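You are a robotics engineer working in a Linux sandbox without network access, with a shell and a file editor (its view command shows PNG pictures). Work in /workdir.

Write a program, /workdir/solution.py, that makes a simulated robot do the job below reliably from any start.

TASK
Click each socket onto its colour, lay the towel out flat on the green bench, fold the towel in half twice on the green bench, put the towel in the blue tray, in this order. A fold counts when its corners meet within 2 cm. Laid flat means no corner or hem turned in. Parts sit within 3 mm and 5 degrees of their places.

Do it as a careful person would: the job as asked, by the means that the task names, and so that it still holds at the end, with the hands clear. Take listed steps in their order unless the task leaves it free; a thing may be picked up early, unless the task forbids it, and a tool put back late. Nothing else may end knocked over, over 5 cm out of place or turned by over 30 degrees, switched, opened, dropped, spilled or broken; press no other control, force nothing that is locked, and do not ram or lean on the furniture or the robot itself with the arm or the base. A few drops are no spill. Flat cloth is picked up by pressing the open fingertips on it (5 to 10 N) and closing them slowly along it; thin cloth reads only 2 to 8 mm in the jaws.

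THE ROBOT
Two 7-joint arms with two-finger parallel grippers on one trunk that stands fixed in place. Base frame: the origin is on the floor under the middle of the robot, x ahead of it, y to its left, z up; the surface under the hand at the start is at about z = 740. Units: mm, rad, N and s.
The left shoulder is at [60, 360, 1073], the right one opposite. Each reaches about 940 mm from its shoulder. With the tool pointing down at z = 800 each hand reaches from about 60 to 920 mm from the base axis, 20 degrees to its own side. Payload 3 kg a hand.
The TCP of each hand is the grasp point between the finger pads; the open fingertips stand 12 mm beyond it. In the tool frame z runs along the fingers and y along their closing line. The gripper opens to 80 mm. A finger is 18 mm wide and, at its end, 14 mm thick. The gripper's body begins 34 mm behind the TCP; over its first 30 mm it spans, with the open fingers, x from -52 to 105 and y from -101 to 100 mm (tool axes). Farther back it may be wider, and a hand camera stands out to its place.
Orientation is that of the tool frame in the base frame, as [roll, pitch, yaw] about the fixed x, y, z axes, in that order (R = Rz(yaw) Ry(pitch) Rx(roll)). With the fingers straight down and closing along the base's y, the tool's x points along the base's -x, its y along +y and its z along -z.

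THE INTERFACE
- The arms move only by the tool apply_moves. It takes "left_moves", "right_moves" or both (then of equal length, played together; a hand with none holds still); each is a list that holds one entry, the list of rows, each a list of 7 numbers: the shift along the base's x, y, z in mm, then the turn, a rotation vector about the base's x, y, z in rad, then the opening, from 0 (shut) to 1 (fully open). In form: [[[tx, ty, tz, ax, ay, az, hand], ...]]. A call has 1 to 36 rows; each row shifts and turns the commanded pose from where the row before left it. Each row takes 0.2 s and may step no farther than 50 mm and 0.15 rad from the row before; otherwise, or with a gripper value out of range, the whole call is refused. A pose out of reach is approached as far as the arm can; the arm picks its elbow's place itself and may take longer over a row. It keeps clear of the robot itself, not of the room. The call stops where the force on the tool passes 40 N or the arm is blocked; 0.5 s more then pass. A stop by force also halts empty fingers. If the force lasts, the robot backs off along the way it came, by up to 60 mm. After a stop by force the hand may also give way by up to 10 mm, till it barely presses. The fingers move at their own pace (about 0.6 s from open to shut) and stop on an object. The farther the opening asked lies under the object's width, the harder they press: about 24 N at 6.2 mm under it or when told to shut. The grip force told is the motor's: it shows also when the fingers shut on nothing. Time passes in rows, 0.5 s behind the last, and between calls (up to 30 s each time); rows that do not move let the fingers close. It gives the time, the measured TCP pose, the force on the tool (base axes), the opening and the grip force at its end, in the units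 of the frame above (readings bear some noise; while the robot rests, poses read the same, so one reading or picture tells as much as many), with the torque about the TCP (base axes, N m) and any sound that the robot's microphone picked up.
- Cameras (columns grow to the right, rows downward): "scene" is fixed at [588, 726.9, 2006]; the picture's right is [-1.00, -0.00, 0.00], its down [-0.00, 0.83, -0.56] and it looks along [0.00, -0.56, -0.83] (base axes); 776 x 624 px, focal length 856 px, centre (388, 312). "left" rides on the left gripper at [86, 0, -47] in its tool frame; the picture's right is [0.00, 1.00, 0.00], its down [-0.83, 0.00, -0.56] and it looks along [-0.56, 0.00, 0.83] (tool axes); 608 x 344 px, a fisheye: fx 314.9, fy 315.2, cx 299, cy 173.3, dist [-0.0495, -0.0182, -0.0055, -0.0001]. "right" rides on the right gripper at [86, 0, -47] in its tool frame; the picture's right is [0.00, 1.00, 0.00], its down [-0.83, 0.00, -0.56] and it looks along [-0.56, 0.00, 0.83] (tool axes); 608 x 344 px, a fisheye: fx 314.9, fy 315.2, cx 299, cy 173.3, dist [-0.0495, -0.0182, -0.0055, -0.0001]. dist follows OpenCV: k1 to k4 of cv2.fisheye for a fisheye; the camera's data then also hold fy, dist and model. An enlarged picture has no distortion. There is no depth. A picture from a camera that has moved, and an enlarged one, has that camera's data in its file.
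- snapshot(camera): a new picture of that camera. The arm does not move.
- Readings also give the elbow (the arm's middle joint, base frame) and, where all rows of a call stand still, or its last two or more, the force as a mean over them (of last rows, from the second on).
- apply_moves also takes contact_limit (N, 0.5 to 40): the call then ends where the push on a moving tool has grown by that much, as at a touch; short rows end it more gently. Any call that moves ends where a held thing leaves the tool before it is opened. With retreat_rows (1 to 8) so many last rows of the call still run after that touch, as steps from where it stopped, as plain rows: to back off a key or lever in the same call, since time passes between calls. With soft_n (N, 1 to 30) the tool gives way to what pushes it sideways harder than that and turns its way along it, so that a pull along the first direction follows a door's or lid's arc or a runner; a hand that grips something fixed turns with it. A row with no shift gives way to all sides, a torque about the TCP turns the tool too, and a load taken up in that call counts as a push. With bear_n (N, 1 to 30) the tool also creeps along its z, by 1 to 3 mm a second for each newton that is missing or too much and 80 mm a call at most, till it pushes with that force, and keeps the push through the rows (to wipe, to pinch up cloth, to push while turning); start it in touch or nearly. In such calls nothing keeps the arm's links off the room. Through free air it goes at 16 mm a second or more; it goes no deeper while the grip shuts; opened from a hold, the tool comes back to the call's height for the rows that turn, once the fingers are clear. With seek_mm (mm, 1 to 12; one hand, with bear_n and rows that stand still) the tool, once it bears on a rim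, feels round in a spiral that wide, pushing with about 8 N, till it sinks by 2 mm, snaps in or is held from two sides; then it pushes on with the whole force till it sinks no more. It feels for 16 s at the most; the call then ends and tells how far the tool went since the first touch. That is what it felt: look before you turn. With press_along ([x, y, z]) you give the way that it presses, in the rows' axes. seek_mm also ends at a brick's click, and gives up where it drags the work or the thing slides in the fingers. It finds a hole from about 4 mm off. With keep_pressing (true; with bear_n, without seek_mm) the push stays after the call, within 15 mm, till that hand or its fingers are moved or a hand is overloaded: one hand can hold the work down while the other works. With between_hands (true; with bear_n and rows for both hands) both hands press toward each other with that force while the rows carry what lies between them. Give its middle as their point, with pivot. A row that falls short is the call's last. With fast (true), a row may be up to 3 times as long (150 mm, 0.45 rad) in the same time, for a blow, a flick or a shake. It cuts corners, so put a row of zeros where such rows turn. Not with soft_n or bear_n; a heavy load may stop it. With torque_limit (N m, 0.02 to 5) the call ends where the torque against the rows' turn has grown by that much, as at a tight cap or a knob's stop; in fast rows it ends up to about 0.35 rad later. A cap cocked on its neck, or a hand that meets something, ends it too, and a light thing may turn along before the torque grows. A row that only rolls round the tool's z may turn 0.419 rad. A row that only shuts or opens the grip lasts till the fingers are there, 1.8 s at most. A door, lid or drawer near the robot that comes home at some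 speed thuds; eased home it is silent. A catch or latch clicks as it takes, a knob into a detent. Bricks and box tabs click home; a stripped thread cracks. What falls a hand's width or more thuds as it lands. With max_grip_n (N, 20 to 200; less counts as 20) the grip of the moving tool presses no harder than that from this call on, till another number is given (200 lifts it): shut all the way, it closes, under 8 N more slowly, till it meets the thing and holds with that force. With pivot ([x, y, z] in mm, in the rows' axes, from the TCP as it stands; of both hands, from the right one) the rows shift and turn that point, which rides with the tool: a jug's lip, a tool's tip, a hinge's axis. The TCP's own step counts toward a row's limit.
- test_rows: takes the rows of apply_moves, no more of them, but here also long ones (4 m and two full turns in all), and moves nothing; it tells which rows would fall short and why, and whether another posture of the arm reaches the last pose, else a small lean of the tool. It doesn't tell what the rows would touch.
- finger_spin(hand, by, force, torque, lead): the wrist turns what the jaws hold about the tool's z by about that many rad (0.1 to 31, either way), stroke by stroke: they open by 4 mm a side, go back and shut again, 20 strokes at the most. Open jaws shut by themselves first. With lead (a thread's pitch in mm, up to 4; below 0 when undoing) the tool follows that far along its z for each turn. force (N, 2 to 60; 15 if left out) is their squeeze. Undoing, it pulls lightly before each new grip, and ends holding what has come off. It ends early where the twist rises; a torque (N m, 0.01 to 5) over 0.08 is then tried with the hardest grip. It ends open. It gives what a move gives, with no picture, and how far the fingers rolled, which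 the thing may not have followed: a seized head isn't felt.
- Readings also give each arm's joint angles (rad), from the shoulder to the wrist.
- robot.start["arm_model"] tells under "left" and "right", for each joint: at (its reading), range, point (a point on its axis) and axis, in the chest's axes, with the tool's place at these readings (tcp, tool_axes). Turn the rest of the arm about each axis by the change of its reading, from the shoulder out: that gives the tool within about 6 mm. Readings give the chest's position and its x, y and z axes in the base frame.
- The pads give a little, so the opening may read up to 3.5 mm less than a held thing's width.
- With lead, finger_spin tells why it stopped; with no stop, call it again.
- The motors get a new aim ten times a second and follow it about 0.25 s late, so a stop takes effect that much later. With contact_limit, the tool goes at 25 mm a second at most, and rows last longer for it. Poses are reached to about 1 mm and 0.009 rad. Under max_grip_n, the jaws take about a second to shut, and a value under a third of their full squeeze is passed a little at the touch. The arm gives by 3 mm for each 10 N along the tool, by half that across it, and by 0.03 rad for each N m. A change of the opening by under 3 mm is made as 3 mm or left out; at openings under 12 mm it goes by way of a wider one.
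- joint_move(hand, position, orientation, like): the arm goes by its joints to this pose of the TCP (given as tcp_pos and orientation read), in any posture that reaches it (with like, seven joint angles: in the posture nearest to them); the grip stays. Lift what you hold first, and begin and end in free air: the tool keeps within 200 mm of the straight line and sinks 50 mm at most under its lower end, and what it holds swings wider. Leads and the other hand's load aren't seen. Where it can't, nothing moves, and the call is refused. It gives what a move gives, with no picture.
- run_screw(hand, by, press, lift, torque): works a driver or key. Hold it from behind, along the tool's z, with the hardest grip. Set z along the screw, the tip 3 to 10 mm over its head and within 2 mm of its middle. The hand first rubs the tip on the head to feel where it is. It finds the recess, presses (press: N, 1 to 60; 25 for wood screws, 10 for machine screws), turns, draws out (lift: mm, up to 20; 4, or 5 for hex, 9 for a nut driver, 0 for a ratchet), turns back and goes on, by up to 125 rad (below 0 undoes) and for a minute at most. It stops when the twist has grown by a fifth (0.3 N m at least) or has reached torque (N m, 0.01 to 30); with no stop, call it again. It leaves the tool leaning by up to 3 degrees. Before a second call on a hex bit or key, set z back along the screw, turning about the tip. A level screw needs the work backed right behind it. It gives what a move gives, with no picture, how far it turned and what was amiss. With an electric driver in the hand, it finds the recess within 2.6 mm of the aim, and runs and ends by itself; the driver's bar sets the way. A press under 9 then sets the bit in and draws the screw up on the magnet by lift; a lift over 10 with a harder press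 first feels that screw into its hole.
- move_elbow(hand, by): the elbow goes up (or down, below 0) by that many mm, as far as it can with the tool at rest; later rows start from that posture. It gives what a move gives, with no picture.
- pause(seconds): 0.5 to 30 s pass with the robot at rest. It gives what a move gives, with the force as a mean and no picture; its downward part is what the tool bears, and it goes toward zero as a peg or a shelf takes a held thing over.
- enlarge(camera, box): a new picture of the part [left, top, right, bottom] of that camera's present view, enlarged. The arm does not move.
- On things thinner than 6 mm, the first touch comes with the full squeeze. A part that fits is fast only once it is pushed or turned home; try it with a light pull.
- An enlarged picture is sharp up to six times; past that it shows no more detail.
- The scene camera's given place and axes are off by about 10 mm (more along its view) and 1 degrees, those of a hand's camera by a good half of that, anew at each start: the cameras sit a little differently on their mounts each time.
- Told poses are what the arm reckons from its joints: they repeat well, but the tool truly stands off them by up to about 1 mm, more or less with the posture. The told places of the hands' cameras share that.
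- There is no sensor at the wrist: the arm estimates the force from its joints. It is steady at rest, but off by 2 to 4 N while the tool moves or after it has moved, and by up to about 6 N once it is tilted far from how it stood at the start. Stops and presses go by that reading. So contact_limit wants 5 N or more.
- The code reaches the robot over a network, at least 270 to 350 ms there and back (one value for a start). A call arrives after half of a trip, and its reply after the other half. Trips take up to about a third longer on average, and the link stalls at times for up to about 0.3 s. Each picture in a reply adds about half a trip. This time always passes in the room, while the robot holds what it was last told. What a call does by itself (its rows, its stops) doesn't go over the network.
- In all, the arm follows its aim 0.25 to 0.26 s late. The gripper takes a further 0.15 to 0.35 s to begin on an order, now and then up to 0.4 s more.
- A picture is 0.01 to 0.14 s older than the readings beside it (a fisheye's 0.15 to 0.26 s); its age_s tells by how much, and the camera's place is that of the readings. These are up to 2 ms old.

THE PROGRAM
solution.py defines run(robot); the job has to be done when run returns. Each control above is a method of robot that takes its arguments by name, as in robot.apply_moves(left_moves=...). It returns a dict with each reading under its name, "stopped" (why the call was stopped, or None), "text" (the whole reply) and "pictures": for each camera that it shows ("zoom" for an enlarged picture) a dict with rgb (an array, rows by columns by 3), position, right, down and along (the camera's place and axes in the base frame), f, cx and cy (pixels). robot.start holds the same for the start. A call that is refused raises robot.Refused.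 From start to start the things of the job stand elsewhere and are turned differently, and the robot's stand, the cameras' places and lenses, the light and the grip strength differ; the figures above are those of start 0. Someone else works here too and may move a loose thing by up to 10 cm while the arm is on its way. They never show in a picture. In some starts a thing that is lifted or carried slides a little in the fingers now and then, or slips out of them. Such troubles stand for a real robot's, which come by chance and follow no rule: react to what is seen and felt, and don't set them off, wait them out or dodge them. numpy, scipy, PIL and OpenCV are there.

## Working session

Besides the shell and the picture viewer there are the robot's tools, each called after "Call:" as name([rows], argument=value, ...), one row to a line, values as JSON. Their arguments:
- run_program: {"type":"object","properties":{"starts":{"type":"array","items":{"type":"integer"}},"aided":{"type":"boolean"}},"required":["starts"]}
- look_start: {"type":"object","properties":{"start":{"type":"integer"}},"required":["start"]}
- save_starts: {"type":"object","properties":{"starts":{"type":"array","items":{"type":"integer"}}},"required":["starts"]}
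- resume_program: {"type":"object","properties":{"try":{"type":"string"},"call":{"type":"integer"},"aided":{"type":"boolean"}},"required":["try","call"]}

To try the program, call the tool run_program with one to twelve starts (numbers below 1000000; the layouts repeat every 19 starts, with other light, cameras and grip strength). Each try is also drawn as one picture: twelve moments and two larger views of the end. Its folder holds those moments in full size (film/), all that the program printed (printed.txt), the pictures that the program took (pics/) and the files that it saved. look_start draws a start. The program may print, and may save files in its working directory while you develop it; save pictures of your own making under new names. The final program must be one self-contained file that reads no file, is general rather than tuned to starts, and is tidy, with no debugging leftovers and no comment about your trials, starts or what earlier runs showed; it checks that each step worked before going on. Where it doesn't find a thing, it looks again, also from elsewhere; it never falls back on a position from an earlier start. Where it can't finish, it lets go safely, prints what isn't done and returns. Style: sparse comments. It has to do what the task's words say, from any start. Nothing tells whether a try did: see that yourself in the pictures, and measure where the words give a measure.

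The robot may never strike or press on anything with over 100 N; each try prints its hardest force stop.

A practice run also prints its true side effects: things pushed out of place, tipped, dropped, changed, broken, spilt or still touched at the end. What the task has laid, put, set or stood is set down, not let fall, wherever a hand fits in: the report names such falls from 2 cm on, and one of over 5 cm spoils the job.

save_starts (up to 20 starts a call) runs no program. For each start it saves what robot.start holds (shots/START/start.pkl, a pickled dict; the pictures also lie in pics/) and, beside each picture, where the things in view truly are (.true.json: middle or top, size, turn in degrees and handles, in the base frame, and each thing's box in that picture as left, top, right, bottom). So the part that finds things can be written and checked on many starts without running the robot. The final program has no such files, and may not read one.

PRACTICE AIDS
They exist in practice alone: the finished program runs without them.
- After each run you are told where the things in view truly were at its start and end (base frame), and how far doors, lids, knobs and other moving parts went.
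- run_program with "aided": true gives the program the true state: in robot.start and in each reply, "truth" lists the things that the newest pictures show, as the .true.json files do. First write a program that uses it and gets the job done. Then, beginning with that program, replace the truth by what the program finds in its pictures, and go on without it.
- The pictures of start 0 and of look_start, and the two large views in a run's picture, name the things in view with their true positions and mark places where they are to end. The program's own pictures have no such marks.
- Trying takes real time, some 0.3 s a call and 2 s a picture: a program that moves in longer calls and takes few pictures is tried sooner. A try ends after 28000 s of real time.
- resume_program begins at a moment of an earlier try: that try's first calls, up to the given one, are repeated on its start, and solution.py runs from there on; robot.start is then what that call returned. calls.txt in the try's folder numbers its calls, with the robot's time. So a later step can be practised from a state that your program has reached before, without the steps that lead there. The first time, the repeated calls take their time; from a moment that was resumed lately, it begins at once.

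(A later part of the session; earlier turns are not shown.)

```bash
cd /workdir; cat src/60_socket_job.py
```

```text
# ---------------------------------------------------------------- clicking the sockets on

GRIP_HEIGHT = 22.0
CARRY = PAD_LEVEL + LENGTH + 40
PRESS = 27.0


class SocketJob:
    def __init__(self, arms):
        self.arms = arms
        self.hand = self.rail = self.board = None
        self.loose, self.seated, self.perched = {}, set(), set()

    def run(self):
        self.find_rail()
        self.calibrate()
        tries = np.zeros(8)
        for _ in range(12):
            try:
                self.survey()
                if len(self.seated) == 8:
                    return
                for colour in sorted(self.perched):
                    self.press_home(colour)
                while any(tries[c] < 7 for c in self.loose):
                    colour = min(self.loose, key=lambda c: (tries[c] + 2 * (not self.loose[c].stands), -self.rail.seat(c)[0]))
                    tries[colour] += 1
                    self.handle(self.loose[colour])
            except Trouble as trouble:
                note("TROUBLE", trouble)
                self.let_go()
        self.survey()
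        if len(self.seated) < 8:
            raise Trouble("sockets not clicked on: " + ", ".join(COLOURS[c] for c in range(8) if c not in self.seated))

    # -- looking

    def find_rail(self):
        arms = self.arms
        for ahead, aside in ((0, 0), (220, 0), (100, 200), (100, -150)):
            arms.move({h: [(at(arms.tcp(h), max(arms.tcp(h)[2], BENCH + 150)),),
                           (at((430 + ahead, (280 + aside) * SIDE[h]), BENCH + 360), tool(0, 0.35), 80)] for h in HANDS})
            views = [arms.look(h, at(arms.tcp(h) + [90, 0, 0], BENCH), 300) for h in HANDS]
            self.rail, pads = spot_rail(views, Grid([200, -750], [1100, 750], 3.0), np.radians(np.arange(0, 360, 2.0)))
            note("spotted", self.rail.p, pads)
            if pads > 3.8:
                self.hand = self.hand or ("left" if self.rail.p[1] > -100 else "right")
                self.find_board(views)
                return
        raise Trouble("the socket rail was not found")

    def find_board(self, views):
        grid = Grid(self.rail.p - 420, self.rail.p + 420, 3.0)
        evidence = seen = 0
        for view in views:
            rgb, free = view.flatten(grid, BOARD)
            hue, sat, val = hue_sat_val(rgb)
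            wood = ramp(np.abs(hue - 38), 16, 10) * ramp(sat, 0.28, 0.36)
            evidence += (np.maximum(ramp(sat, 0.24, 0.17), wood) * ramp(val, 0.2, 0.3) - bench_likeness(rgb)) * free
            seen += free
        evidence = evidence / np.maximum(seen, 1) * ~grid.paint(self.rail.outline(3))
        self.board, score = grid.find_rectangle(evidence, np.array([170.0, 90.0]), np.radians(np.arange(-45, 46, 1.5)))
        note("board", self.board.middle, self.board.angle * 57.3, score)

    def views_of(self, hand, point, stances, breadth=0.6, offsets=((0, 0, 0),)):
        """Pictures of a place from several (yaw, pitch, distance) stances."""
        views = []
        for yaw, pitch, distance in stances:
            p, axes = self.arms.viewpoint(hand, point, yaw * SIDE[hand], pitch, distance)
            here = self.arms.tcp(hand)
            self.arms.move({hand: [(at(here, max(here[2], CARRY)),), (at(p, max(p[2], CARRY)), axes), (p,)]})
            views += [self.arms.look(hand, point + offset, breadth * distance) for offset in offsets]
        return views

    def calibrate(self):
        """Works out how the hand cameras truly sit, from pictures of the rail."""
        views = []
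        for hand in sorted(HANDS, key=lambda h: h == self.hand):
            self.arms.park(*(h for h in HANDS if h != hand))
            stances = ((0, 0.1, 330), (0, 0, 160), (-0.9, -0.2, 240), (-1.7, 0.3, 180), (-1.4, 0.1, 350))
            if hand == self.hand:
                stances = ((0, 0, 360), (0.7, 0.5, 260), (0.8, 0, 135), (0, 0, 135), (-0.8, 0, 135), (-1.6, 0, 135),
                           (-2.3, 0, 135), (-1.57, 0.55, 260), (-1.2, 0, 360))
            views += self.views_of(hand, self.rail.p, stances)
        self.rail, agree = fit_rail(views, self.rail, [30, 30, 10, 0.3, 0.3, 0.3], (4, 4, 2, 1, 1), self.arms.mounts)
        note("rail", self.rail.p, self.rail.up * 57.3, agree)
        if self.rail.up[2] > 0.9997 and abs(self.rail.p[2] - PAD_LEVEL) < 5:
            self.rail.p[2] = PAD_LEVEL
            self.rail, agree = fit_rail(views, self.rail, [30, 30, 0.02, 0.3, 0.3, 0.3], (2, 1, 1), self.arms.mounts)
        note("rail", self.rail.p, self.rail.up * 57.3, agree, *[self.arms.mounts[h] * [1, 1, 1, 57, 57, 57] for h in HANDS])

    def on_stud(self, colour, height=0.0):
        return Socket(colour, self.rail.seat(colour) + height * self.rail.up, self.rail.up)

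    def track_rail(self, views, afresh=False, held=None):
        """Fits the rail to pictures, leaving out what the sockets hide; tells whether it is plainly there.

        Afresh, it may lie anywhere near and at another tilt; otherwise it has only slid a little.
        """
        rail = self.rail
        if afresh:
            grid = Grid(rail.p - 320, rail.p + 320, 2.0)
            seen, _ = spot_rail(views, grid, heading(rail.axes[:, 0]) + np.radians(np.arange(-60, 61)))
            rails = [rail, match_rail(views, rail, 6, False), match_rail(views, seen, 15, True)]
            rail = rails[(rail_match(views, rails) + [0.06, 0.04, 0]).argmax()]
        saved = [view.free.copy() for view in views]
        for view in views:
            for socket in [Socket(c, rail.seat(c), rail.up) for c in self.seated | self.perched] + ([held] if held else []):
                view.hide(socket.hull(1.5))
        if afresh:
            rail, agree = fit_rail(views, rail, [9, 9, 3, 0.2, 0.2, 0.1], (3, 3, 2, 1))
            if rail.up[2] > 0.9997 and abs(rail.p[2] - PAD_LEVEL) < 3:
                level = Rail(at(rail.p, PAD_LEVEL), rot([0, 0, heading(rail.axes[:, 0])]))
                rail, agree = fit_rail(views, level, [9, 9, 0.02, 1e-4, 1e-4, 0.1], (2, 1))
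        else:
            rail, agree = fit_rail(views, match_rail(views, rail, 8, False), [5, 5, 0.02, 1e-4, 1e-4, 0.01], (3, 1.5, 1))
        match = rail_match(views, [rail])[0]
        for view, free in zip(views, saved):
            view.free = free
        note("track", rail.p - self.rail.p, rail.up * 57.3, agree, match)
        if agree > 14 * len(views) and match > 0.55:
            self.rail = rail
            return True
        return False

    def survey(self):
        """Finds the rail, the board and every socket afresh."""
        for turn in (0, 0.3, -0.3):
            middle = at((2 * self.board.middle + self.rail.p[:2]) / 3 + [0, 30 * SIDE[self.hand]], BOARD)
            stances = [(yaw + turn, 0.05, 350) for yaw in (0, -0.8, -1.57)]
            views = self.views_of(self.hand, middle, stances, 0.47, ((-105, 0, 0), (105, 0, 0)))
            if self.track_rail(views, afresh=True):
                break
            self.find_rail()
            self.arms.park(*(h for h in HANDS if h != self.hand))
        else:
            raise Trouble("the socket rail was lost")
        self.find_board(views)
        self.loose, self.seated, self.perched = {}, set(), set()
        for colour in range(8):
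            self.judge(views, colour)
        self.find_loose(views, Grid(middle - 330, middle + 330, 1.5))
        for offset in ((0, 250), (250, 100), (0, -300), (250, -200), (250, 350), (-150, 0)):
            if len(self.loose) + len(self.seated | self.perched) < 8:
                centre = middle + [offset[0], offset[1] * SIDE[self.hand], 0]
                views = self.views_of(self.hand, centre, ((0, 0, 350), (-0.9, 0, 350)), 0.47, ((-105, 0, 0), (105, 0, 0)))
                self.find_loose(views, Grid(centre - 280, centre + 280, 1.5))

    def judge(self, views, colour):
        """Notes whether a socket is clicked on its stud, only perched on it, or not there."""
        middles = np.array([self.on_stud(colour, h).middle for h in np.arange(-4, 13, 0.5)])
        socket = best_socket(views, colour, middles, self.rail.up[None], 0.5)
        height = (socket.foot - self.rail.seat(colour)) @ self.rail.up
        note("judge", COLOURS[colour], height, socket.score)
        self.seated.discard(colour)
        self.perched.discard(colour)
        if socket.score > LIKELY:
            (self.seated if height < 2.2 else self.perched).add(colour)

    def find_loose(self, views, grid):
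        for view in views:
            view.hide(self.rail.hull())
            for colour in self.seated | self.perched:
                view.hide(self.on_stud(colour).hull(1))
            view.fields.clear()
        allowed = ~grid.paint(self.rail.outline(3))
        for colour in range(8):
            if colour not in self.seated | self.perched | set(self.loose):
                socket = find_socket(views, grid, colour, allowed)
                note("found", COLOURS[colour], socket.foot, socket.axis, socket.score)
                if socket.score > LIKELY + 0.08 * (not socket.stands):
                    self.loose[colour] = socket
            if colour in self.loose:
                allowed &= np.linalg.norm(grid.xy - self.loose[colour].middle[:2], axis=2) > 20

    # -- planning

    def obstacles(self, without):
        board = Grid(self.board.middle - 200, self.board.middle + 200, 5.0).points(BOARD).reshape(-1, 3)
        rail = self.rail.place([[x, y, 0 if y else STUD_HEIGHT] for x in np.linspace(-1, 1, 67) * RAIL[0]
                                for y in (-RAIL[1], -12, 0, 12, RAIL[1])])
        sockets = [s for s in self.loose.values() if s.colour != without] + [self.on_stud(c) for c in self.seated | self.perched]
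        rims = [np.linspace(s.hull()[::2], s.hull()[1::2], 5).reshape(-1, 3) for s in sockets]
        return np.concatenate([board[self.board.outside(board) < 0] - 2.5 * UP, rail] + rims)

    def grasps(self, socket, others):
        """Poses in which to take a socket, the most direct first: (position, axes, way that the socket is to point)."""
        options = []
        if abs(socket.axis[2]) > 0.7:
            for yaw in np.arange(-np.pi, np.pi, 0.15):
                for pitch in (0, 0.3, -0.3, 0.55, -0.55) if socket.stands else (-0.6,):
                    for higher in (0, 4):
                        p = socket.middle + (GRIP_HEIGHT - LENGTH / 2 + higher) * UP
                        cost = 0.6 * abs(wrap(yaw + 0.3 * SIDE[self.hand])) + 0.3 * higher + 8 * abs(pitch) + 2 * (pitch != 0)
                        options.append((cost, p, tool(yaw, pitch), UP if socket.stands else at(-way(yaw), 0)))
        else:
            for turn, pitch, along in ((np.pi, -0.6, 20), (0, 0.87, 27), (np.pi, -0.45, 22), (0, 0.75, 27)):
                for higher in (0, 2):
                    p = socket.foot + along * socket.axis + (max(17.0 - socket.radius, 0) + higher) * UP
                    options.append((len(options), p, tool(heading(socket.axis) + turn, pitch), UP))
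        rated = []
        for cost, p, axes, goal in options:
            room = clearance(p, axes, 2 * socket.radius + 10, others[np.linalg.norm(others - p, axis=1) < 150])
            if room > 0 and wrist_angle(self.hand, p, lean_and_yaw(self.hand, p, axes)[3])[1] < 2.95:
                rated.append((cost + 2 * max(5 - room, 0), p, axes, goal))
        return [option[1:] for option in sorted(rated, key=lambda option: option[0])]

    def choose_grasp(self, socket):
        tested = []
        for p, axes, goal in self.grasps(socket, self.obstacles(socket.colour)):
            if any(norm(rotvec(axes @ other.T)) < 0.25 for other in tested):
                continue
            tested.append(axes)
            if self.arms.reaches(self.hand, *self.approach(p, axes), (p,), (p - at(12 * way(bearing(self.hand, p)), 0),)):
                return p, axes, goal
            if len(tested) > 40:
                break
        raise Trouble(f"no way to take the {COLOURS[socket.colour]} socket")

    def approach(self, p, axes, opening=None):
        hover = p - 45 * axes[:, 2]
        high = max(hover[2], CARRY + 10)
        here = self.arms.tcp(self.hand)
        return (at(here, max(here[2], high)),), (at(hover, high), axes, opening), (hover,)

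    # -- handling

    def handle(self, socket):
        arms, hand = self.arms, self.hand
        p, axes, goal = self.choose_grasp(socket)
        note("##", COLOURS[socket.colour], p, lean_and_yaw(hand, p, axes))
        opening = 2 * socket.radius + 10
        arms.go(hand, *self.approach(p, axes, opening + 20))
        view = arms.look(hand, socket.middle, 45)
        seen = refine_socket([view], socket, 5)
        note("close", seen.middle - socket.middle, seen.axis, seen.score)
        if seen.score < LIKELY:
            raise Trouble("the socket is not where it was")
        axes = rot(turn_between(socket.axis, seen.axis)) @ axes
        p = p + seen.middle - socket.middle
        arms.go(hand, (p - 28 * axes[:, 2], axes, opening + 4), step=20)
        if arms.move({hand: [(p - 20 * axes[:, 2], None, opening), (p,)]}, step=5, contact_limit=9):
            raise Trouble("the fingers met something")
        arms.grip([hand], [0] * 3)
        if abs(arms.width(hand) - 2 * socket.radius + 0.5) > 3:
            raise Trouble("the socket is not in the fingers")
        del self.loose[socket.colour]
        p, axes = arms.pose(hand)
        held = Socket(socket.colour, (seen.foot - p) @ axes * [1, 0, 1], seen.axis @ axes)
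        arms.go(hand, (p + 12 * UP,), (at(p, CARRY + 10),), step=30)
        if held.axis[2] < -0.97:
            self.click_on(held)
        else:
            self.set_down(held, goal)

    def in_hand(self, held):
        """Looks how the held socket (given in the tool's frame) now sits in the fingers."""
        p, axes = self.arms.pose(self.hand)
        view = self.arms.look(self.hand, p + axes @ held.middle, 32)
        best = Socket(held.colour, p + axes @ held.foot, axes @ held.axis)
        for slide, turn, sharpness in ((1.5, 0.1, 0.7), (0.5, 0.035, 0.3)):
            steps = np.array([best.axis * along + np.cross(best.axis, axes[:, 1]) * aside
                              for along in range(-6, 7) for aside in (-1, 0, 1)]) * slide
            turns = np.array([rot(axes[:, 1] * k * turn) @ best.axis for k in range(-4, 5)])
            best = best_socket([view], held.colour, best.middle + steps, turns, sharpness)
        seen = Socket(held.colour, (best.foot - p) @ axes, best.axis @ axes, best.score)
        note("in hand", held.foot, seen.foot, seen.axis, seen.score)
        shifted = norm(seen.foot - held.foot) > 2.5 or norm(seen.axis - held.axis) > 0.09
        return seen if shifted and seen.score > LIKELY else held

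    def pose_for(self, held, foot, axis, yaw):
        """The tool pose that puts the held socket's foot at a place, with its axis along the given one."""
        axes = rot(turn_between(UP, axis)) @ tool(yaw) @ rot(turn_between(held.axis, -UP))
        return foot - axes @ held.foot, axes

    def click_on(self, held):
        arms, hand, colour = self.arms, self.hand, held.colour

        def above(height):
            return self.pose_for(held, self.on_stud(colour, height).foot, self.rail.up, self.rail_yaw())

        def offset():
            return (arms.tcp(hand) - above(0)[0]) @ self.rail.axes

        def find_stud():
            p, axes = arms.pose(hand)
            view = arms.look(hand, self.rail.seat(colour) - 15 * at(way(self.rail_yaw()), 0), 75)
            return self.track_rail([view], held=Socket(colour, p + axes @ held.foot, axes @ held.axis))

        for attempt in range(5):
            if norm(offset()[:2]) > 10:
                arms.go(hand, (at(above(50)[0], max(above(50)[0][2], CARRY + 10)), above(0)[1]), above(26))
            else:
                arms.go(hand, above(32), above(26), step=15)
            held = self.in_hand(held)
            if held.axis[2] > -0.96 or held.foot[2] < 16:
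                break
            if not find_stud():
                self.refind_rail()
                continue
            for height in (6, 4.5, 3, 2):
                arms.move({hand: above(STUD_HEIGHT + height)}, step=10)
                if norm(offset()[:2]) < 0.45:
                    break
            arms.move({hand: above(-1)}, step=2, contact_limit=7)
            snapped = self.snapped()
            note("touch at", offset())
            for seek in ({}, {"seek_mm": 4.0}, {})[attempt > 0:]:
                if not snapped:
                    arms.grip([hand], [0] * (2 if seek else 4), bear_n=PRESS if seek or offset()[2] < 8.7 else 14,
                              press_along=[float(x) for x in -self.rail.up], **seek)
                    snapped = self.snapped()
                    note("pressed to", offset(), seek, snapped)
            if offset()[2] < -2:
                arms.move({hand: (arms.tcp(hand) - offset()[2] * self.rail.up,)}, step=3)
            if not snapped:
                find_stud()
                held = self.in_hand(held)
                note("pressed at", offset())
            if snapped or norm(offset()[:2]) < 2.5 and offset()[2] < 6.5:
                self.release(held, arms.tcp(hand) + 45 * self.rail.up)
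                self.check_seat(colour)
                if colour in self.perched:
                    self.press_home(colour)
                if colour not in self.seated:
                    raise Trouble("the socket is not on its stud")
                return
        arms.rise(hand, CARRY + 10)
        self.set_down(held, UP)

    def rail_yaw(self):
        return wrap(2 * heading(self.rail.axes[:, 0])) / 2

    def snapped(self):
        return any(sound in str(self.arms.now.get("heard")) for sound in ("snap", "click"))

    def refind_rail(self):
        views = self.views_of(self.hand, self.rail.p, ((-1.57, 0.2, 340), (-0.7, 0, 340), (0, 0, 340)), 0.7)
        if self.track_rail(views, afresh=True):
            self.find_board(views)

    def release(self, held, clear):
        opening = 2 * held.radius + 12
        self.arms.grip([self.hand], [opening])
        self.arms.move({self.hand: (clear, None, opening)}, step=15)

    def check_seat(self, colour):
        self.arms.grip([self.hand], [60])
        view = self.arms.look(self.hand, self.on_stud(colour).middle, 70)
        self.seated.add(colour)
        self.track_rail([view])
        self.judge([view], colour)

    def press_home(self, colour):
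        """Pushes a perched socket down with the shut fingertips."""
        arms, hand, up = self.arms, self.hand, self.rail.up
        axes = rot(turn_between(UP, up)) @ tool(self.rail_yaw())
        top = self.rail.seat(colour) + (LENGTH + 12.5) * up
        arms.go(hand, *self.approach(top + 15 * up, axes, 4), (top + 15 * up,))
        arms.move({hand: (top - 2 * up,)}, step=2, contact_limit=6)
        arms.grip([hand], [4] * 8, bear_n=30)
        arms.go(hand, (top + 12 * up,), (top + 25 * up,), step=4)
        self.check_seat(colour)

    def free_places(self, held, goal):
        """Poses in which the held socket can be set down with room round it, the handiest first."""
        others = self.obstacles(held.colour)
        tall = others[others[:, 2] > BOARD]
        best = self.rail.p[:2] + [0, 110 * SIDE[self.hand]]
        spots = Grid(self.board.middle - 200, self.board.middle + 200, 20.0).xy.reshape(-1, 2)
        spots = spots[(self.board.outside(spots) < -28) & (np.linalg.norm(spots - [60, 360 * SIDE[self.hand]], axis=1) > 340)]
        room = np.array([np.linalg.norm(tall[:, :2] - xy, axis=1).min() for xy in spots])
        spots = spots[np.argsort(np.linalg.norm(spots - best, axis=1) + 10 * np.maximum(55 - room, 0))]
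        for yaw in np.array([-0.8, -1.57, 0, -2.3, 0.8, 1.57] if held.axis[0] < 0 else [0, -1.57, 1.57, -0.8, 0.8]) * SIDE[self.hand]:
            axis = UP if goal[2] > 0.5 else at(-way(yaw), 0)
            places = (Socket(held.colour, at(xy, BOARD + held.radius * (goal[2] < 0.5)), axis) for xy in spots)
            clear = (place for place in places if np.linalg.norm(tall - place.middle, axis=1).min() > held.radius + 16
                     and clearance(*self.pose_for(held, place.foot, axis, yaw), 2 * held.radius + 14, tall) > 6)
            yield from ((place, yaw) for place in islice(clear, 0, 12, 4))

    def set_down(self, held, goal):
        arms, hand = self.arms, self.hand
        for place, yaw in self.free_places(held, goal):
            p, axes = self.pose_for(held, place.foot, place.axis, yaw)
            if arms.reaches(hand, (at(p, CARRY + 25), axes), (p,), (p - 45 * axes[:, 2],)):
                break
        else:
            raise Trouble("no room to set a socket down")
        arms.go(hand, (at(arms.tcp(hand), CARRY + 25),), (at(p, CARRY + 25), axes))
        held = self.in_hand(held)
        p, axes = self.pose_for(held, place.foot, place.axis, yaw)
        arms.go(hand, (p + 25 * UP, axes), (p + 12 * UP,), step=20)
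        arms.move({hand: (p - 14 * UP,)}, step=2, contact_limit=5)
        note("set down", arms.tcp(hand) - p)
        self.release(held, arms.tcp(hand) - 40 * axes[:, 2] + 10 * UP)
        arms.grip([hand], [60])
        socket = socket_near([arms.look(hand, place.middle, 55)], held.colour, place.middle)
        note("stands", socket.foot, socket.axis, socket.score)
        if socket.score < LIKELY:
            raise Trouble("the socket did not stay where it was set")
        self.loose[held.colour] = socket

    def let_go(self):
        """Gets the hand empty and clear after a mishap."""
        arms, hand = self.arms, self.hand
        p, axes = arms.pose(hand)
        if arms.opening[hand] < 1 and arms.width(hand) > 8:
            arms.move({hand: (at(p, max(p[2] - 20, BENCH + 60)),)}, step=10, contact_limit=6)
            arms.move({hand: (at(p, BENCH + 12),)}, step=3, contact_limit=6)
        arms.grip([hand], [min(max(arms.opening[hand], arms.width(hand) + 10), 80)])
        arms.move({hand: (arms.tcp(hand) - 35 * axes[:, 2],)}, step=15)
        arms.rise(hand, CARRY + 30)
        arms.grip([hand], [80])
```

```bash
cd /workdir; cat src/30_rail.py src/40_sockets.py; cat dev/x17.py dev/x11.py dev/xt.py dev/hooks.py
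```

```text
# ---------------------------------------------------------------- the rail

BOARD = BENCH + 12
PAD_LEVEL = BOARD + 14
STUDS = np.array([-143.0, -107, -70, -32, 8, 50, 94, 141])
STUD_HEIGHT = 9.3
PAD = np.array([13.4, 20.0])
RAIL = np.array([165.0, 25.0])


class Rail:
    """The middle of the pads' plane, and axes with x from pink to white."""

    def __init__(self, p, axes):
        self.p, self.axes = p, axes
        self.up = axes[:, 2]

    def moved(self, change):
        return Rail(self.p + change[:3], rot(change[3:6]) @ self.axes)

    def place(self, local):
        return self.p + np.asarray(local) @ self.axes.T

    def seat(self, colour):
        return self.place([STUDS[colour], 0, 0])

    def outline(self, margin=0.0):
        return self.place(np.c_[SQUARE * (RAIL + margin), np.zeros(4)])[:, :2]

    def hull(self):
        return self.place(box_corners([*-RAIL, -13], [*RAIL, 1]))


def spot_rail(views, grid, headings):
    """The level rail that best matches the row of colours, and how many pads match."""
    maps, seen = 0, 0
    for view in views:
        rgb, free = view.flatten(grid, PAD_LEVEL)
        pads = [likeness(rgb, c) * free for c in range(8)]
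        pads[7] *= ramp(rgb.min(2), 120, 170)
        maps, seen = maps + np.array(pads), seen + free
    maps = [blur(m / np.maximum(seen, 1), 7 / grid.cell) for m in maps]
    best = (-1, None, 0)
    for angle in headings:
        score = sum(cv2.warpAffine(m, np.c_[np.eye(2), -s * way(angle)[::-1] / grid.cell], grid.shape[::-1])
                    for m, s in zip(maps, STUDS))
        if score.max() > best[0]:
            best = (score.max(), grid.xy[np.unravel_index(score.argmax(), grid.shape)], angle)
    return Rail(at(best[1], PAD_LEVEL), rot([0, 0, best[2]])), best[0]


def rail_match(views, rails):
    """How well rails match the pictures, from 0 to 1: coloured pads on a black ground."""
    pads = [[s + x, y, 0] for s in STUDS for x, y in SQUARE * (PAD - 2.5)]
    ground = [[s + x, y, 0] for s in STUDS for x, y in np.r_[SQUARE * (PAD + [2.5, -4]), SQUARE * (PAD + [-4, 2.5])]]
    points = np.array([rail.p for rail in rails])[:, None] + np.array(pads + ground) @ np.array([rail.axes.T for rail in rails])
    total = weight = 0
    for view in views:
        uv = view.project(points)
        rgb, free = view.sample(uv), view.sample(uv, view.free)
        like = np.concatenate([likeness(rgb[:, 4 * c:4 * c + 4], c) * ramp(rgb[:, 4 * c:4 * c + 4].max(2), 30, 130 if c == 7 else 45)
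                               for c in range(8)] + [ramp(rgb[:, 32:].max(2), 75, 45)], 1)
        total, weight = total + like * free, weight + free
    return np.sqrt(total[:, :32].sum(1) / (weight[:, :32].sum(1) + 1) * total[:, 32:].sum(1) / (weight[:, 32:].sum(1) + 1))


def match_rail(views, rail, reach, may_tilt):
    """The best match among rails shifted by up to reach; if they may tilt, they also turn, roll and sink."""
    def best(changes):
        rails = [rail.moved(np.array(change, float)) for change in changes]
        return rails[(rail_match(views, rails) - 0.001 * np.linalg.norm(np.array(changes)[:, :3], axis=1)).argmax()]

    for _ in range(3 if may_tilt else 1):
        rail = best([[*shift, 0, 0, turn] for shift in lattice(reach, reach / 5)
                     for turn in (np.arange(-3, 4) * reach / 800 if may_tilt else [0])])
        if may_tilt:
            level = turn_between(rail.up, UP)
            tilts = [np.zeros(3)] + [level + roll * rail.axes[:, 0] for roll in (0, 0.17, -0.17, 0.3, -0.3)]
            rail = best([[*(shift + z * UP), *tilt] for shift in lattice(2, 2) for z in (0, -3, 3, -7, -12, 12) for tilt in tilts])
        reach = max(reach / 2, 5)
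    return rail


def pad_edges():
    """Points on the pads' edges, each with its outward normal."""
    sides = [(n * PAD + t * across(n) * PAD, n) for n in np.array([[1, 0], [0, 1], [-1, 0], [0, -1]])
             for t in np.linspace(-0.85, 0.85, 10)]
    return (np.array([[s + p[0], p[1], 0] for s in STUDS for p, _ in sides]),
            np.array([[n[0], n[1], 0.0] for _ in STUDS for _, n in sides]))


def match_pad_edges(view, rail, reach):
    """Model points with the pixels and normals of the pad edges found within reach (mm) of them."""
    local, outward = pad_edges()
    points, outward = rail.place(local), outward @ rail.axes.T
    step = min(0.25, reach / 6)
    steps = np.arange(-reach - 3 * step, reach + 3.1 * step, step)
    along = np.cross(rail.up, outward)
    uv = view.project(points[:, None, None] + steps[:, None, None] * outward[:, None, None]
                      + np.array([-0.8, 0, 0.8])[:, None] * along[:, None, None])
    rgb = view.sample(uv).mean(2)
    vivid = 2 * rgb.max(2) - rgb.min(2)
    fall = blur(vivid[:, :-4] - vivid[:, 4:], 0.01) / step
    top = fall.max(1, keepdims=True)
    near = np.abs(np.arange(fall.shape[1]) - fall.argmax(1)[:, None]) <= 3
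    weight = np.maximum(fall - 0.5 * top, 0) * near + 1e-9
    offset = (weight * steps[2:-2]).sum(1) / weight.sum(1)
    good = (top[:, 0] > 50) & (np.abs(offset) < reach) & (view.sample(uv, view.free).min((1, 2)) > 0.99)
    found = points + offset[:, None] * outward
    pixel = view.project(found)
    tangent = unit(view.project(found + along) - pixel)
    return local[good], pixel[good], np.stack([-tangent[:, 1], tangent[:, 0]], 1)[good]


def match_pad_middles(view, rail):
    grid = Grid(rail.p - 200, rail.p + 200, 2.0)
    seen, _ = spot_rail([view], grid, heading(rail.axes[:, 0]) + np.radians(np.arange(-4, 5)))
    local = np.array([[s, 0, 0] for s in STUDS if view.sees(seen.place([s, 0, 0])) > 0.9] * 2).reshape(-1, 3)
    return local, view.project(seen.place(local)), np.repeat(np.eye(2), len(local) // 2, 0)


def solve_rail(views, matches, rail, slack, prior, mounts=None):
    """Moves the rail, and the cameras' mounts if given, till the matched points fit; also gives the misfits in mm."""
    cameras = sorted({view.camera for view in views}) if mounts else []

    def misfits(x):
        moved = rail.moved(x)
        for view in views if mounts else ():
            view.set_mount(x[6 + 6 * cameras.index(view.camera):][:6])
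        parts = [((view.project(moved.place(local)) - uv) * normal).sum(1) / view.scale(rail.p)
                 for view, (local, uv, normal) in zip(views, matches)]
        drift = np.r_[moved.p - prior[0].p, rotvec(moved.axes @ prior[0].axes.T)] / prior[1]
        loose = x[6:] / np.tile([6, 6, 6, 0.012, 0.012, 0.012], len(cameras))
        return np.concatenate(parts), np.r_[drift, loose]

    def cost(x):
        data, rest = misfits(x)
        return np.r_[np.sign(data) * np.sqrt(np.log1p((data / slack) ** 2)), rest]

    x = np.concatenate([np.zeros(6)] + [mounts[c] for c in cameras])
    x = least_squares(cost, x, x_scale=np.tile([1, 1, 1, 0.005, 0.005, 0.005], len(x) // 6), max_nfev=15).x
    for k, camera in enumerate(cameras):
        mounts[camera] = x[6 + 6 * k:][:6]
    return rail.moved(x), misfits(x)[0]


def fit_rail(views, rail, spread, reaches, mounts=None):
    """The rail fitted to its pads' edges, and the number of edge points that agree with it."""
    prior = (rail, np.array(spread))
    if mounts:
        rail, _ = solve_rail(views, [match_pad_middles(v, rail) for v in views], rail, 2.0, prior, mounts)
    for reach in reaches:
        matches = [match_pad_edges(view, rail, reach) for view in views]
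        rail, misfit = solve_rail(views, matches, rail, max(reach / 3, 0.4), prior, mounts)
    return rail, int((np.abs(misfit) < 0.5).sum())


# ---------------------------------------------------------------- the sockets

LENGTH, BAND = 32.0, 20.0
LIKELY, CERTAIN = 0.22, 0.45
RADII = np.array([[7.9, 6.5, 4.4], [7.9, 7.4, 5.1], [8.7, 8.7, 6.2], [9.2, 9.1, 6.8],
                  [10.3, 10.3, 7.4], [11.4, 11.5, 8.7], [12.7, 12.8, 9.7], [14.8, 14.4, 11.2]])


class Socket:
    """A socket by the middle of its coloured end (foot) and the way from there to its chrome end."""

    def __init__(self, colour, foot, axis, score=0.0):
        self.colour, self.foot, self.axis, self.score = colour, foot, axis, score
        self.radius = RADII[colour, 0]
        self.middle = foot + axis * LENGTH / 2
        self.stands = axis[2] > 0.7

    def hull(self, margin=0.0):
        frame = frame_along(self.axis)
        rim = [frame[:, :2] @ way(a) * (self.radius + margin) for a in np.arange(12) * np.pi / 6]
        return np.array([self.foot + r + self.axis * h for r in rim for h in (-margin, LENGTH + margin)])


def socket_model(colour, from_top):
    """Edge points, their tangents and points of the colour; x is toward the viewer, z along the socket."""
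    band, top, bore = RADII[colour]
    front, whole = np.linspace(-1.3, 1.3, 9), np.arange(16) * np.pi / 8
    arcs = [(band, 0, front), (top, BAND, front), (top, LENGTH, whole), (bore, LENGTH, whole)]
    if not from_top:
        arcs = [(top, LENGTH - 0.5, front), (band, BAND, front), (band, 0, whole), (4.2, 0, whole)]
    arcs.append((band, 9.5, front[2:7]))
    points = [[*r * way(a), h] for r, h, angles in arcs for a in angles]
    tangents = [[*across(way(a)), 0] for _, _, angles in arcs for a in angles]
    for h in np.linspace(2, LENGTH - 2, 8):
        points += [[0.7, side * (band if h < BAND else top), h] for side in (-1, 1)]
        tangents += [[0, 0, 1]] * 2
    paint = [[*band * way(a), h] for a in (-0.9, -0.3, 0.3, 0.9) for h in (3, 7, 11, 15)]
    chrome = [[*top * way(a), h] for a in (-0.7, 0, 0.7) for h in (25, 29)]
    return np.array(points), np.array(tangents, float), np.array(paint + chrome)


def socket_scores(views, colour, feet, axes, sharpness):
    """How well sockets at these poses match the pictures' edges and colours, from 0 to about 1."""
    models = [np.array(part) for part in zip(socket_model(colour, False), socket_model(colour, True))]
    edges = edge_weight = tint = tint_weight = 0
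    for view in views:
        if not view.sees(feet[::7] + axes[::7] * LENGTH / 2).any():
            continue
        to_camera = view.p - feet - axes * LENGTH / 2
        height = (to_camera * axes).sum(1)
        toward = unit(to_camera - height[:, None] * axes)
        frames = np.stack([toward, np.cross(axes, toward), axes], 1)
        points, tangents, faces = (m[(height > 0).astype(int)] @ frames for m in models)
        scale = view.scale(feet[0])
        uv = view.project(points + feet[:, None])
        du, dv = np.moveaxis(view.project(points + feet[:, None] + 0.1 * tangents) - uv, -1, 0) / (0.1 * scale)
        length = np.hypot(du, dv) + 1e-6
        field = view.sample(uv, view.edge_field(sharpness * scale))
        edges += ((field[..., 0] * (dv * dv - du * du) - field[..., 1] * 2 * du * dv) / length).sum(1)
        edge_weight += (view.sample(uv, view.free) * length).sum(1)
        uv = view.project(faces + feet[:, None])
        side_on = (unit(to_camera) * toward).sum(1, keepdims=True)
        weight = view.sample(uv, view.free) * ramp(side_on, 0.1, 0.4)
        rgb = view.sample(uv)
        like, contrast = likeness(rgb, colour) * weight, 0.5
        if COLOURS[colour] == "white":
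            shade = rgb.sum(2) / (np.median(rgb[:, :16].sum(2), axis=1, keepdims=True) + 1)
            like, contrast = like * ramp(np.abs(shade - 1), 0.4, 0.2), 0.5 * (axes[:, 2] < 0.5)
        tint += like[:, :16].mean(1) - contrast * like[:, 16:].mean(1)
        tint_weight += weight[:, :16].mean(1)
    if np.isscalar(edges):
        return np.zeros(len(feet))
    return edges / (edge_weight + 10) * (0.3 + 0.7 * ramp((tint + 0.05) / (tint_weight + 0.1), 0, 0.8))


def best_socket(views, colour, middles, axes, sharpness):
    """The best of all pairs of these middles and axes."""
    middles, axes = np.repeat(middles, len(axes), 0), np.tile(axes, (len(middles), 1))
    feet = middles - axes * LENGTH / 2
    scores = socket_scores(views, colour, feet, axes, sharpness)
    k = scores.argmax()
    return Socket(colour, feet[k], axes[k], scores[k])


def refine_socket(views, socket, reach=3.0):
    for span, step, turn in ((reach, 1.0, 0.1), (1.0, 0.25, 0.03)):
        axes = [socket.axis] if socket.stands else [rot(UP * a * turn) @ socket.axis for a in range(-3, 4)]
        socket = best_socket(views, socket.colour, socket.middle + lattice(span, step), np.array(axes), 0.2 + 0.4 * step)
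    return socket


def socket_near(views, colour, xy):
    """The best socket round a place: standing or lying, on the bench or on the board."""
    level = np.array([at(way(a), 0) for a in np.arange(24) * np.pi / 12])
    found = []
    for height, axes, step in ((LENGTH / 2, UP[None], 2.0), (RADII[colour, 0], level, 3.0)):
        for ground in (BOARD, BENCH):
            rough = best_socket(views, colour, at(xy, ground + height) + lattice(15, step), axes, 0.5 * step)
            found.append(refine_socket(views, rough) if rough.score > 0.08 else rough)
        if max(s.score for s in found) > CERTAIN:
            break
    return max(found, key=lambda s: s.score)


def socket_hints(views, grid, colour):
    """Maps that peak where a socket of this colour may be."""
    tint = rings = seen = 0
    radius = RADII[colour, 1:, None] / grid.cell
    angles = np.arange(24) * np.pi / 12
    for view in views:
        rgb, free = view.flatten(grid, BOARD + 6)
        like = likeness(rgb, colour) * free
        if COLOURS[colour] == "white":
            like *= rgb.min(2) / 255
        elif COLOURS[colour] != "green":
            large = cv2.morphologyEx(np.uint8(blur(like, 2) > 0.3), cv2.MORPH_OPEN, disc(26 / grid.cell))
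            like *= 1 - cv2.dilate(large, disc(45 / grid.cell))
        tint += cv2.morphologyEx(blur(like, 5 / grid.cell), cv2.MORPH_TOPHAT, np.ones((int(50 / grid.cell),) * 2))
        seen += free
        if COLOURS[colour] == "white":
            rgb, free = view.flatten(grid, BOARD + LENGTH)
            field = blur(edge_ways(rgb), 0.8) * free[..., None]
            for r in radius:
                for a in angles:
                    rings += cv2.warpAffine(field @ way(2 * a), np.c_[np.eye(2), r * way(a)], grid.shape[::-1])
    seen = blur(seen, 3) + 0.5
    return [tint / seen] + ([] if np.isscalar(rings) else [rings / seen])


def find_socket(views, grid, colour, allowed):
    spots = [xy for hint in socket_hints(views, grid, colour) for xy in grid.peaks(hint * allowed, 4, 22)]
    best = Socket(colour, np.zeros(3), UP)
    for xy in spots:
        if best.score < CERTAIN:
            best = max(best, socket_near(views, colour, xy), key=lambda s: s.score)
    return best


V={}
def variant(robot):
    x=robot.start['left_tcp_pos'][0]
    return int(np.argmin(np.abs(np.array([525.1,548.8,600.0,515.8,547.0,481.9,546.2,505.0,601.6,465.9,564.9,470.9])-x)))
def peek(job,hand,xy,out,name=''):
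    arms=job.arms
    p,axes=arms.viewpoint(hand,at(xy,745),0.0,0.25,190); arms.move({hand:[(at(arms.tcp(hand),max(arms.tcp(hand)[2],840)),),(*eased(hand,p,axes),80)]})
    arms.look(hand,at(xy,745),70)
class X(TowelJob):
    def lay_by_two(self, stations, lay):
        arms = self.arms; L=V['L']
        self.hover(stations[0], PINCH)
        self.pinch(stations[0], PINCH, tries=2)
        span0=norm(arms.tcp("left") - arms.tcp("right"))
        self.carry({hand: (p + 30 * UP, axes) for hand, (p, axes) in stations[0].items()}, *stations[1:], step=40)
        axes = {hand: pose[1] for hand, pose in stations[-1].items()}
        if L==5 and V.get('flat'): span=span0-4
        else:
            taut = self.follow(self.abreast(self.middle[0], HANG, 400, axes), step=4, contact_limit=5)
            span = norm(arms.tcp("left") - arms.tcp("right")) - (12 if taut else 0)
        note("taut", span, span0, [arms.width(hand) for hand in HANDS])
        ahead=np.array([1.0,0]); start, end = self.near_edge - 32, self.middle[0] + 170
        if L in (3,5):
            path=[(start,HANG),(start,HANG-100),(end-85,BENCH+160),(end-50,BENCH+95),(end-22,BENCH+45)]
            self.carry(*(self.abreast(x, z, span, axes) for x, z in path))
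            arms.look('scene',at(self.middle+[150,0],760),220)
            arms.grip(HANDS,[30])
            self.follow(*(ease(self.abreast(x,z,span,axes)) for x,z in ((end-10,TOUCH+12),(end+40,TOUCH+7))),step=12)
            self.withdraw(HANDS)
        elif L==4:
            end-=45
            path=[(start,HANG),*np.linspace((start,HANG-100),(end,BENCH+42),7)]
            sts=[self.abreast(x,z,span,{h:rot([0,r,0])@axes[h] for h in HANDS}) for (x,z),r in zip(path,np.r_[0,np.linspace(0,0.55,7)])]
            self.carry(*sts); note('rolled',[arms.pose(h)[1][:,2] for h in HANDS])
            arms.look('scene',at(self.middle+[150,0],760),220)
            arms.grip(HANDS,[30])
            self.follow(*(ease(self.abreast(x,z,span,axes)) for x,z in ((end+25,BENCH+45),(end+45,BENCH+80))),step=12)
            self.withdraw(HANDS)
        else:
            path = [(start, HANG), *np.linspace((start, HANG - 100), (end, TOUCH + 13), 7)]
            self.carry(*(self.abreast(x, z, span, axes) for x, z in path))
            arms.look('scene',at(self.middle+[150,0],760),220)
            self.release(HANDS, ahead, stroke=ahead[0] != lay)
    def scoop(self, station, outs, opening):
        arms=self.arms
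        self.touch(station, opening)
        gaps = np.r_[[opening] * 3, np.arange(opening-4, 8, -4), [0] * 4]
        creep = np.r_[0, 0, -np.diff(np.maximum(gaps, 6))[:-1]] / 2
        arms.play({h: [[*-c * outs[h], 0, 0, 0, 0, gap / 80] for c, gap in zip(creep, gaps)] for h in station}, bear_n=8)
        arms.grip(station, [0] * 2)
        note('pinched scoop',[arms.width(h) for h in station])
    def fold_again(self, strip):
        arms=self.arms; P=V['P']; spine = strip.facing(FIRST_LAY); station={}; outs={}
        for hand, side, inside, lean in (("left", spine + 2, 7, 0.12), ("right", spine, 13, 0.06)):
            out = outs[hand] = strip.normals[side % 4]
            if hand=='left' and P==1: inside,lean=5,0.45
            if hand=='left' and P==3: inside,lean=14,0.0
            if hand=='right' and P==2: inside,lean=15,0.3
            station[hand] = self.pressing(hand, strip.on_side(side) - inside * out, heading(-out), 60, -lean)
            if P==4 or P==2 and hand=='left':
                yaw=min((wrist_angle(hand,strip.middle,heading(out)+f) for f in (np.pi/2,-np.pi/2)),key=lambda w:w[1])[0]
                station[hand]=(at(strip.on_side(side)-(8 if hand=='left' else 10)*out,TOUCH), rot(at(0.03 * across(out), 0)) @ tool(yaw))
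        note("## fold 2",P,arms_apart(station))
        facing,lay,centre=strip.normals[(spine + 1) % 4], SECOND_LAY, self.middle + [-40, 40]
        self.hover(station, 32 if P in (2,4) else 52)
        if P==0:
            self.touch(station,52); arms.grip(station,[52,*np.arange(52,0,-8),0,0,0],bear_n=14); arms.grip(station,[0]*2)
        elif P==1: self.pinch(station,52)
        elif P==2:
            self.touch(station,32); self.scoop({'left':station['left']},outs,32); self.pinch({'right':station['right']},52)
        elif P==4: self.scoop(station,outs,32)
        elif P==3:
            self.touch(station,52); arms.play({'left':[[*-c*outs['left'],0,0,0,0,52/80] for c in (0,0,3,3,3,0)]},bear_n=5)
            p,axes=station['left']; side=spine+2; out=outs['left']
            station['left']=self.pressing('left', strip.on_side(side) - 8 * out, heading(-out), 60, -0.25)
            arms.move({'left':(at(arms.tcp('left'),TOUCH+14),)}); arms.look('left',p,50)
            self.pinch(station,52)
        note('pinched',[arms.width(h) for h in HANDS])
        for hand in HANDS: station[hand]=(arms.tcp(hand),station[hand][1])
        turn = wrap(heading(lay) - heading(facing))
        middle = sum(p for p, _ in station.values())[:2] / 2
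        more={h:(10 if P==4 or P==2 and h=='left' else 2) for h in HANDS}
        arm = {hand: at(p[:2] - middle + more[hand] * unit(p[:2] - middle), 8*(more[hand]>2)) for hand, (p, _) in station.items()}
        drop = TOWEL / 2 - 4; D=V['D']
        def held(p, share):
            return {hand: (p + rot(share * turn * UP) @ arm[hand], rot(share * turn * UP) @ axes) for hand, (_, axes) in station.items()}
        start = centre - (121+D) * lay
        swing = [held(at(middle + t * (start - middle), BENCH + drop + 23), t) for t in np.linspace(0, 1, 9)]
        down = [held(p, 1) for p in fold_path(start, (196+D) * lay, drop)]
        note('possible',self.possible(*map(ease, swing[::2] + down[-1:])))
        self.carry(*swing)
        note("hangs", [arms.width(hand) for hand in HANDS], arms.look("scene", at(start, 850), 200).name, truth(self))
        self.carry(*down, step=20)
        self.release(HANDS, lay)
        return self.survey()
def run(robot):
    global BESIDE
    k=variant(robot); V.update(L=k%6,P=[0,1,2,3,2,0,2,3,0,1,3,1][k],D=70); note('VARIANT',k,V); BESIDE={1:14,2:70}.get(V['L'],42)
    arms=Arms(robot); sj=SocketJob(arms); sj.find_rail(); sj.calibrate()
    job=X(arms,sj.rail,sj.board); job.make_room()
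    T=job.survey()
    for n in range(2):
        try: job.spread(T,False)
        except Trouble as e: note('TROUBLE',e); job.let_go()
        T=job.survey(); V['flat']=T.share>0.95
        if V['flat']:
            k=T.facing([1,0])
            for hand,c in (('right',k),('left',(k+1)%4)): arms.park(*(h for h in HANDS if h!=hand)); peek(job,hand,T.corners[c]+[-30,-30*SIDE[hand]],None)
    if not (T.is_oblong(0,374,374,16,16)): T=job.lay_flat()
    try:
        S=job.fold_once(T); job.fold_again(S)
    except Trouble as e: note('TROUBLE',e); job.let_go()
def run(robot):
    arms=Arms(robot); sj=SocketJob(arms); sj.find_rail(); sj.calibrate()
    job=TowelJob(arms,sj.rail,sj.board)
    job.make_room()
    for n in range(2):
        try:
            job.put_in_tray(job.fold_again(job.fold_once(job.lay_flat(n>0)))); break
        except Trouble as e:
            note('TROUBLE',e); print(e); job.let_go()
            if 'lie flat' in str(e) or 'not found' in str(e): break
    job.return_tray(); arms.park(*HANDS); arms.look('scene',at(job.tray.place.middle,BENCH),250); note('END',truth(job))
def towel_truth(job):
    t=[t for t in (job.arms.robot.truth or []) if t['name']=='towel']
    return t[0] if t else None
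def truth(job,towel=None):
    t=towel_truth(job)
    if not t: return ''
    C=np.array(t['own_corners']); D=np.linalg.norm(C[:,None]-C,axis=2)
    return 'open %.2f z %s d %s'%(t['lies_open'],(C[:,2]-740).astype(int).tolist(),[int(D[i,j]) for i,j in ((0,1),(1,2),(2,3),(3,0),(0,2),(1,3))])
def label(job,tip):
    t=towel_truth(job)
    if not t: return ''
    d=np.linalg.norm(np.array(t['own_corners'])[:,:2]-tip.xy,axis=1); return '%d:%d'%(d.argmin(),d.min())
STYLES=((15,15,1.571,40),(13,13,-0.785,44))
def STYLE(job,towel):
    return STYLES[int(job.variant%2)] if towel.share>0.45 else STYLES[1]


# ======== development hooks
import pickle as _pk, time as _time, traceback as _tb
_LOG = open('log.txt', 'w'); _N = [0, 0]; _T0 = _time.time()
def _fmt(x):
    if isinstance(x, np.ndarray): return str(np.round(x.astype(float), 2 if np.abs(x).max(initial=0) < 4 else 1).tolist()).replace(' ', '')
    if isinstance(x, (float, np.floating)): return '%.2f' % x
    if isinstance(x, (list, tuple)): return '(' + ' '.join(_fmt(y) for y in x) + ')'
    return str(x)
def note(*a): print(*[_fmt(x) for x in a], file=_LOG, flush=True)
class _Spy:
    def __init__(s, r): s._r = r; s.start = r.start; s.Refused = r.Refused; s.truth = r.start.get('truth'); s.pic = None
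    def __getattr__(s, name):
        def call(**kw):
            out = getattr(s._r, name)(**kw); _N[0] += 1
            if out.get('truth'): s.truth = out['truth']
            if name == 'enlarge': s.pic = out['pictures']['zoom']
            elif name == 'test_rows': note('  #%d test' % _N[0], out['text'][:260].replace('\n', ' '))
            else:
                hs = [h for h in HANDS if h + '_moves' in kw or kw.get('hand') == h] or HANDS
                note('  #%d t=%.0f' % (_N[0], out['clock']), name if name != 'apply_moves' else len(kw[hs[0] + '_moves'][0]), {k: v for k, v in kw.items() if 'moves' not in k} or '',
                     *[(h[0], np.array(out[h + '_tcp_pos']), np.round(out[h + '_wrist_force']).astype(int).tolist(), out[h + '_gripper_width'], round(out[h + '_grip_force'])) for h in hs],
                     (out['stopped'] or '')[:150], out.get('heard', '') or '',
                     *['| ' + l[:220] for l in out['text'].split('\n') if l.strip() and not l.startswith(('clock', 'left_', 'right_', 'chest', 'left joints', 'right joints', 'stopped', 'heard', 'truth'))][:3])
            return out
        return call
_look = Arms.look
def _look2(self, camera, point, radius):
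    import sys
    v = _look(self, camera, point, radius); _N[1] += 1; v.name = 'v%03d_%s' % (_N[1], sys._getframe(1).f_code.co_name.strip('<>'))
    pic = dict(self.robot.pic); pic['rgb'] = cv2.imencode('.png', pic['rgb'])[1]
    _pk.dump(dict(pic=pic, camera=camera, mount=self.mounts[camera].copy(), free=np.packbits(v.free > 0.5), truth=self.robot.truth,
                  now={k: x for k, x in self.now.items() if k not in ('pictures', 'arm_model')}), open(v.name + '.pkl', 'wb'))
    note('  #%d %s %s' % (_N[0], v.name, camera))
    return v
Arms.look = _look2
_run = run
def run(robot):
    try: _run(_Spy(robot))
    except Exception: note(_tb.format_exc()); print(_tb.format_exc()[-400:])
    note('real time', _time.time() - _T0)
```

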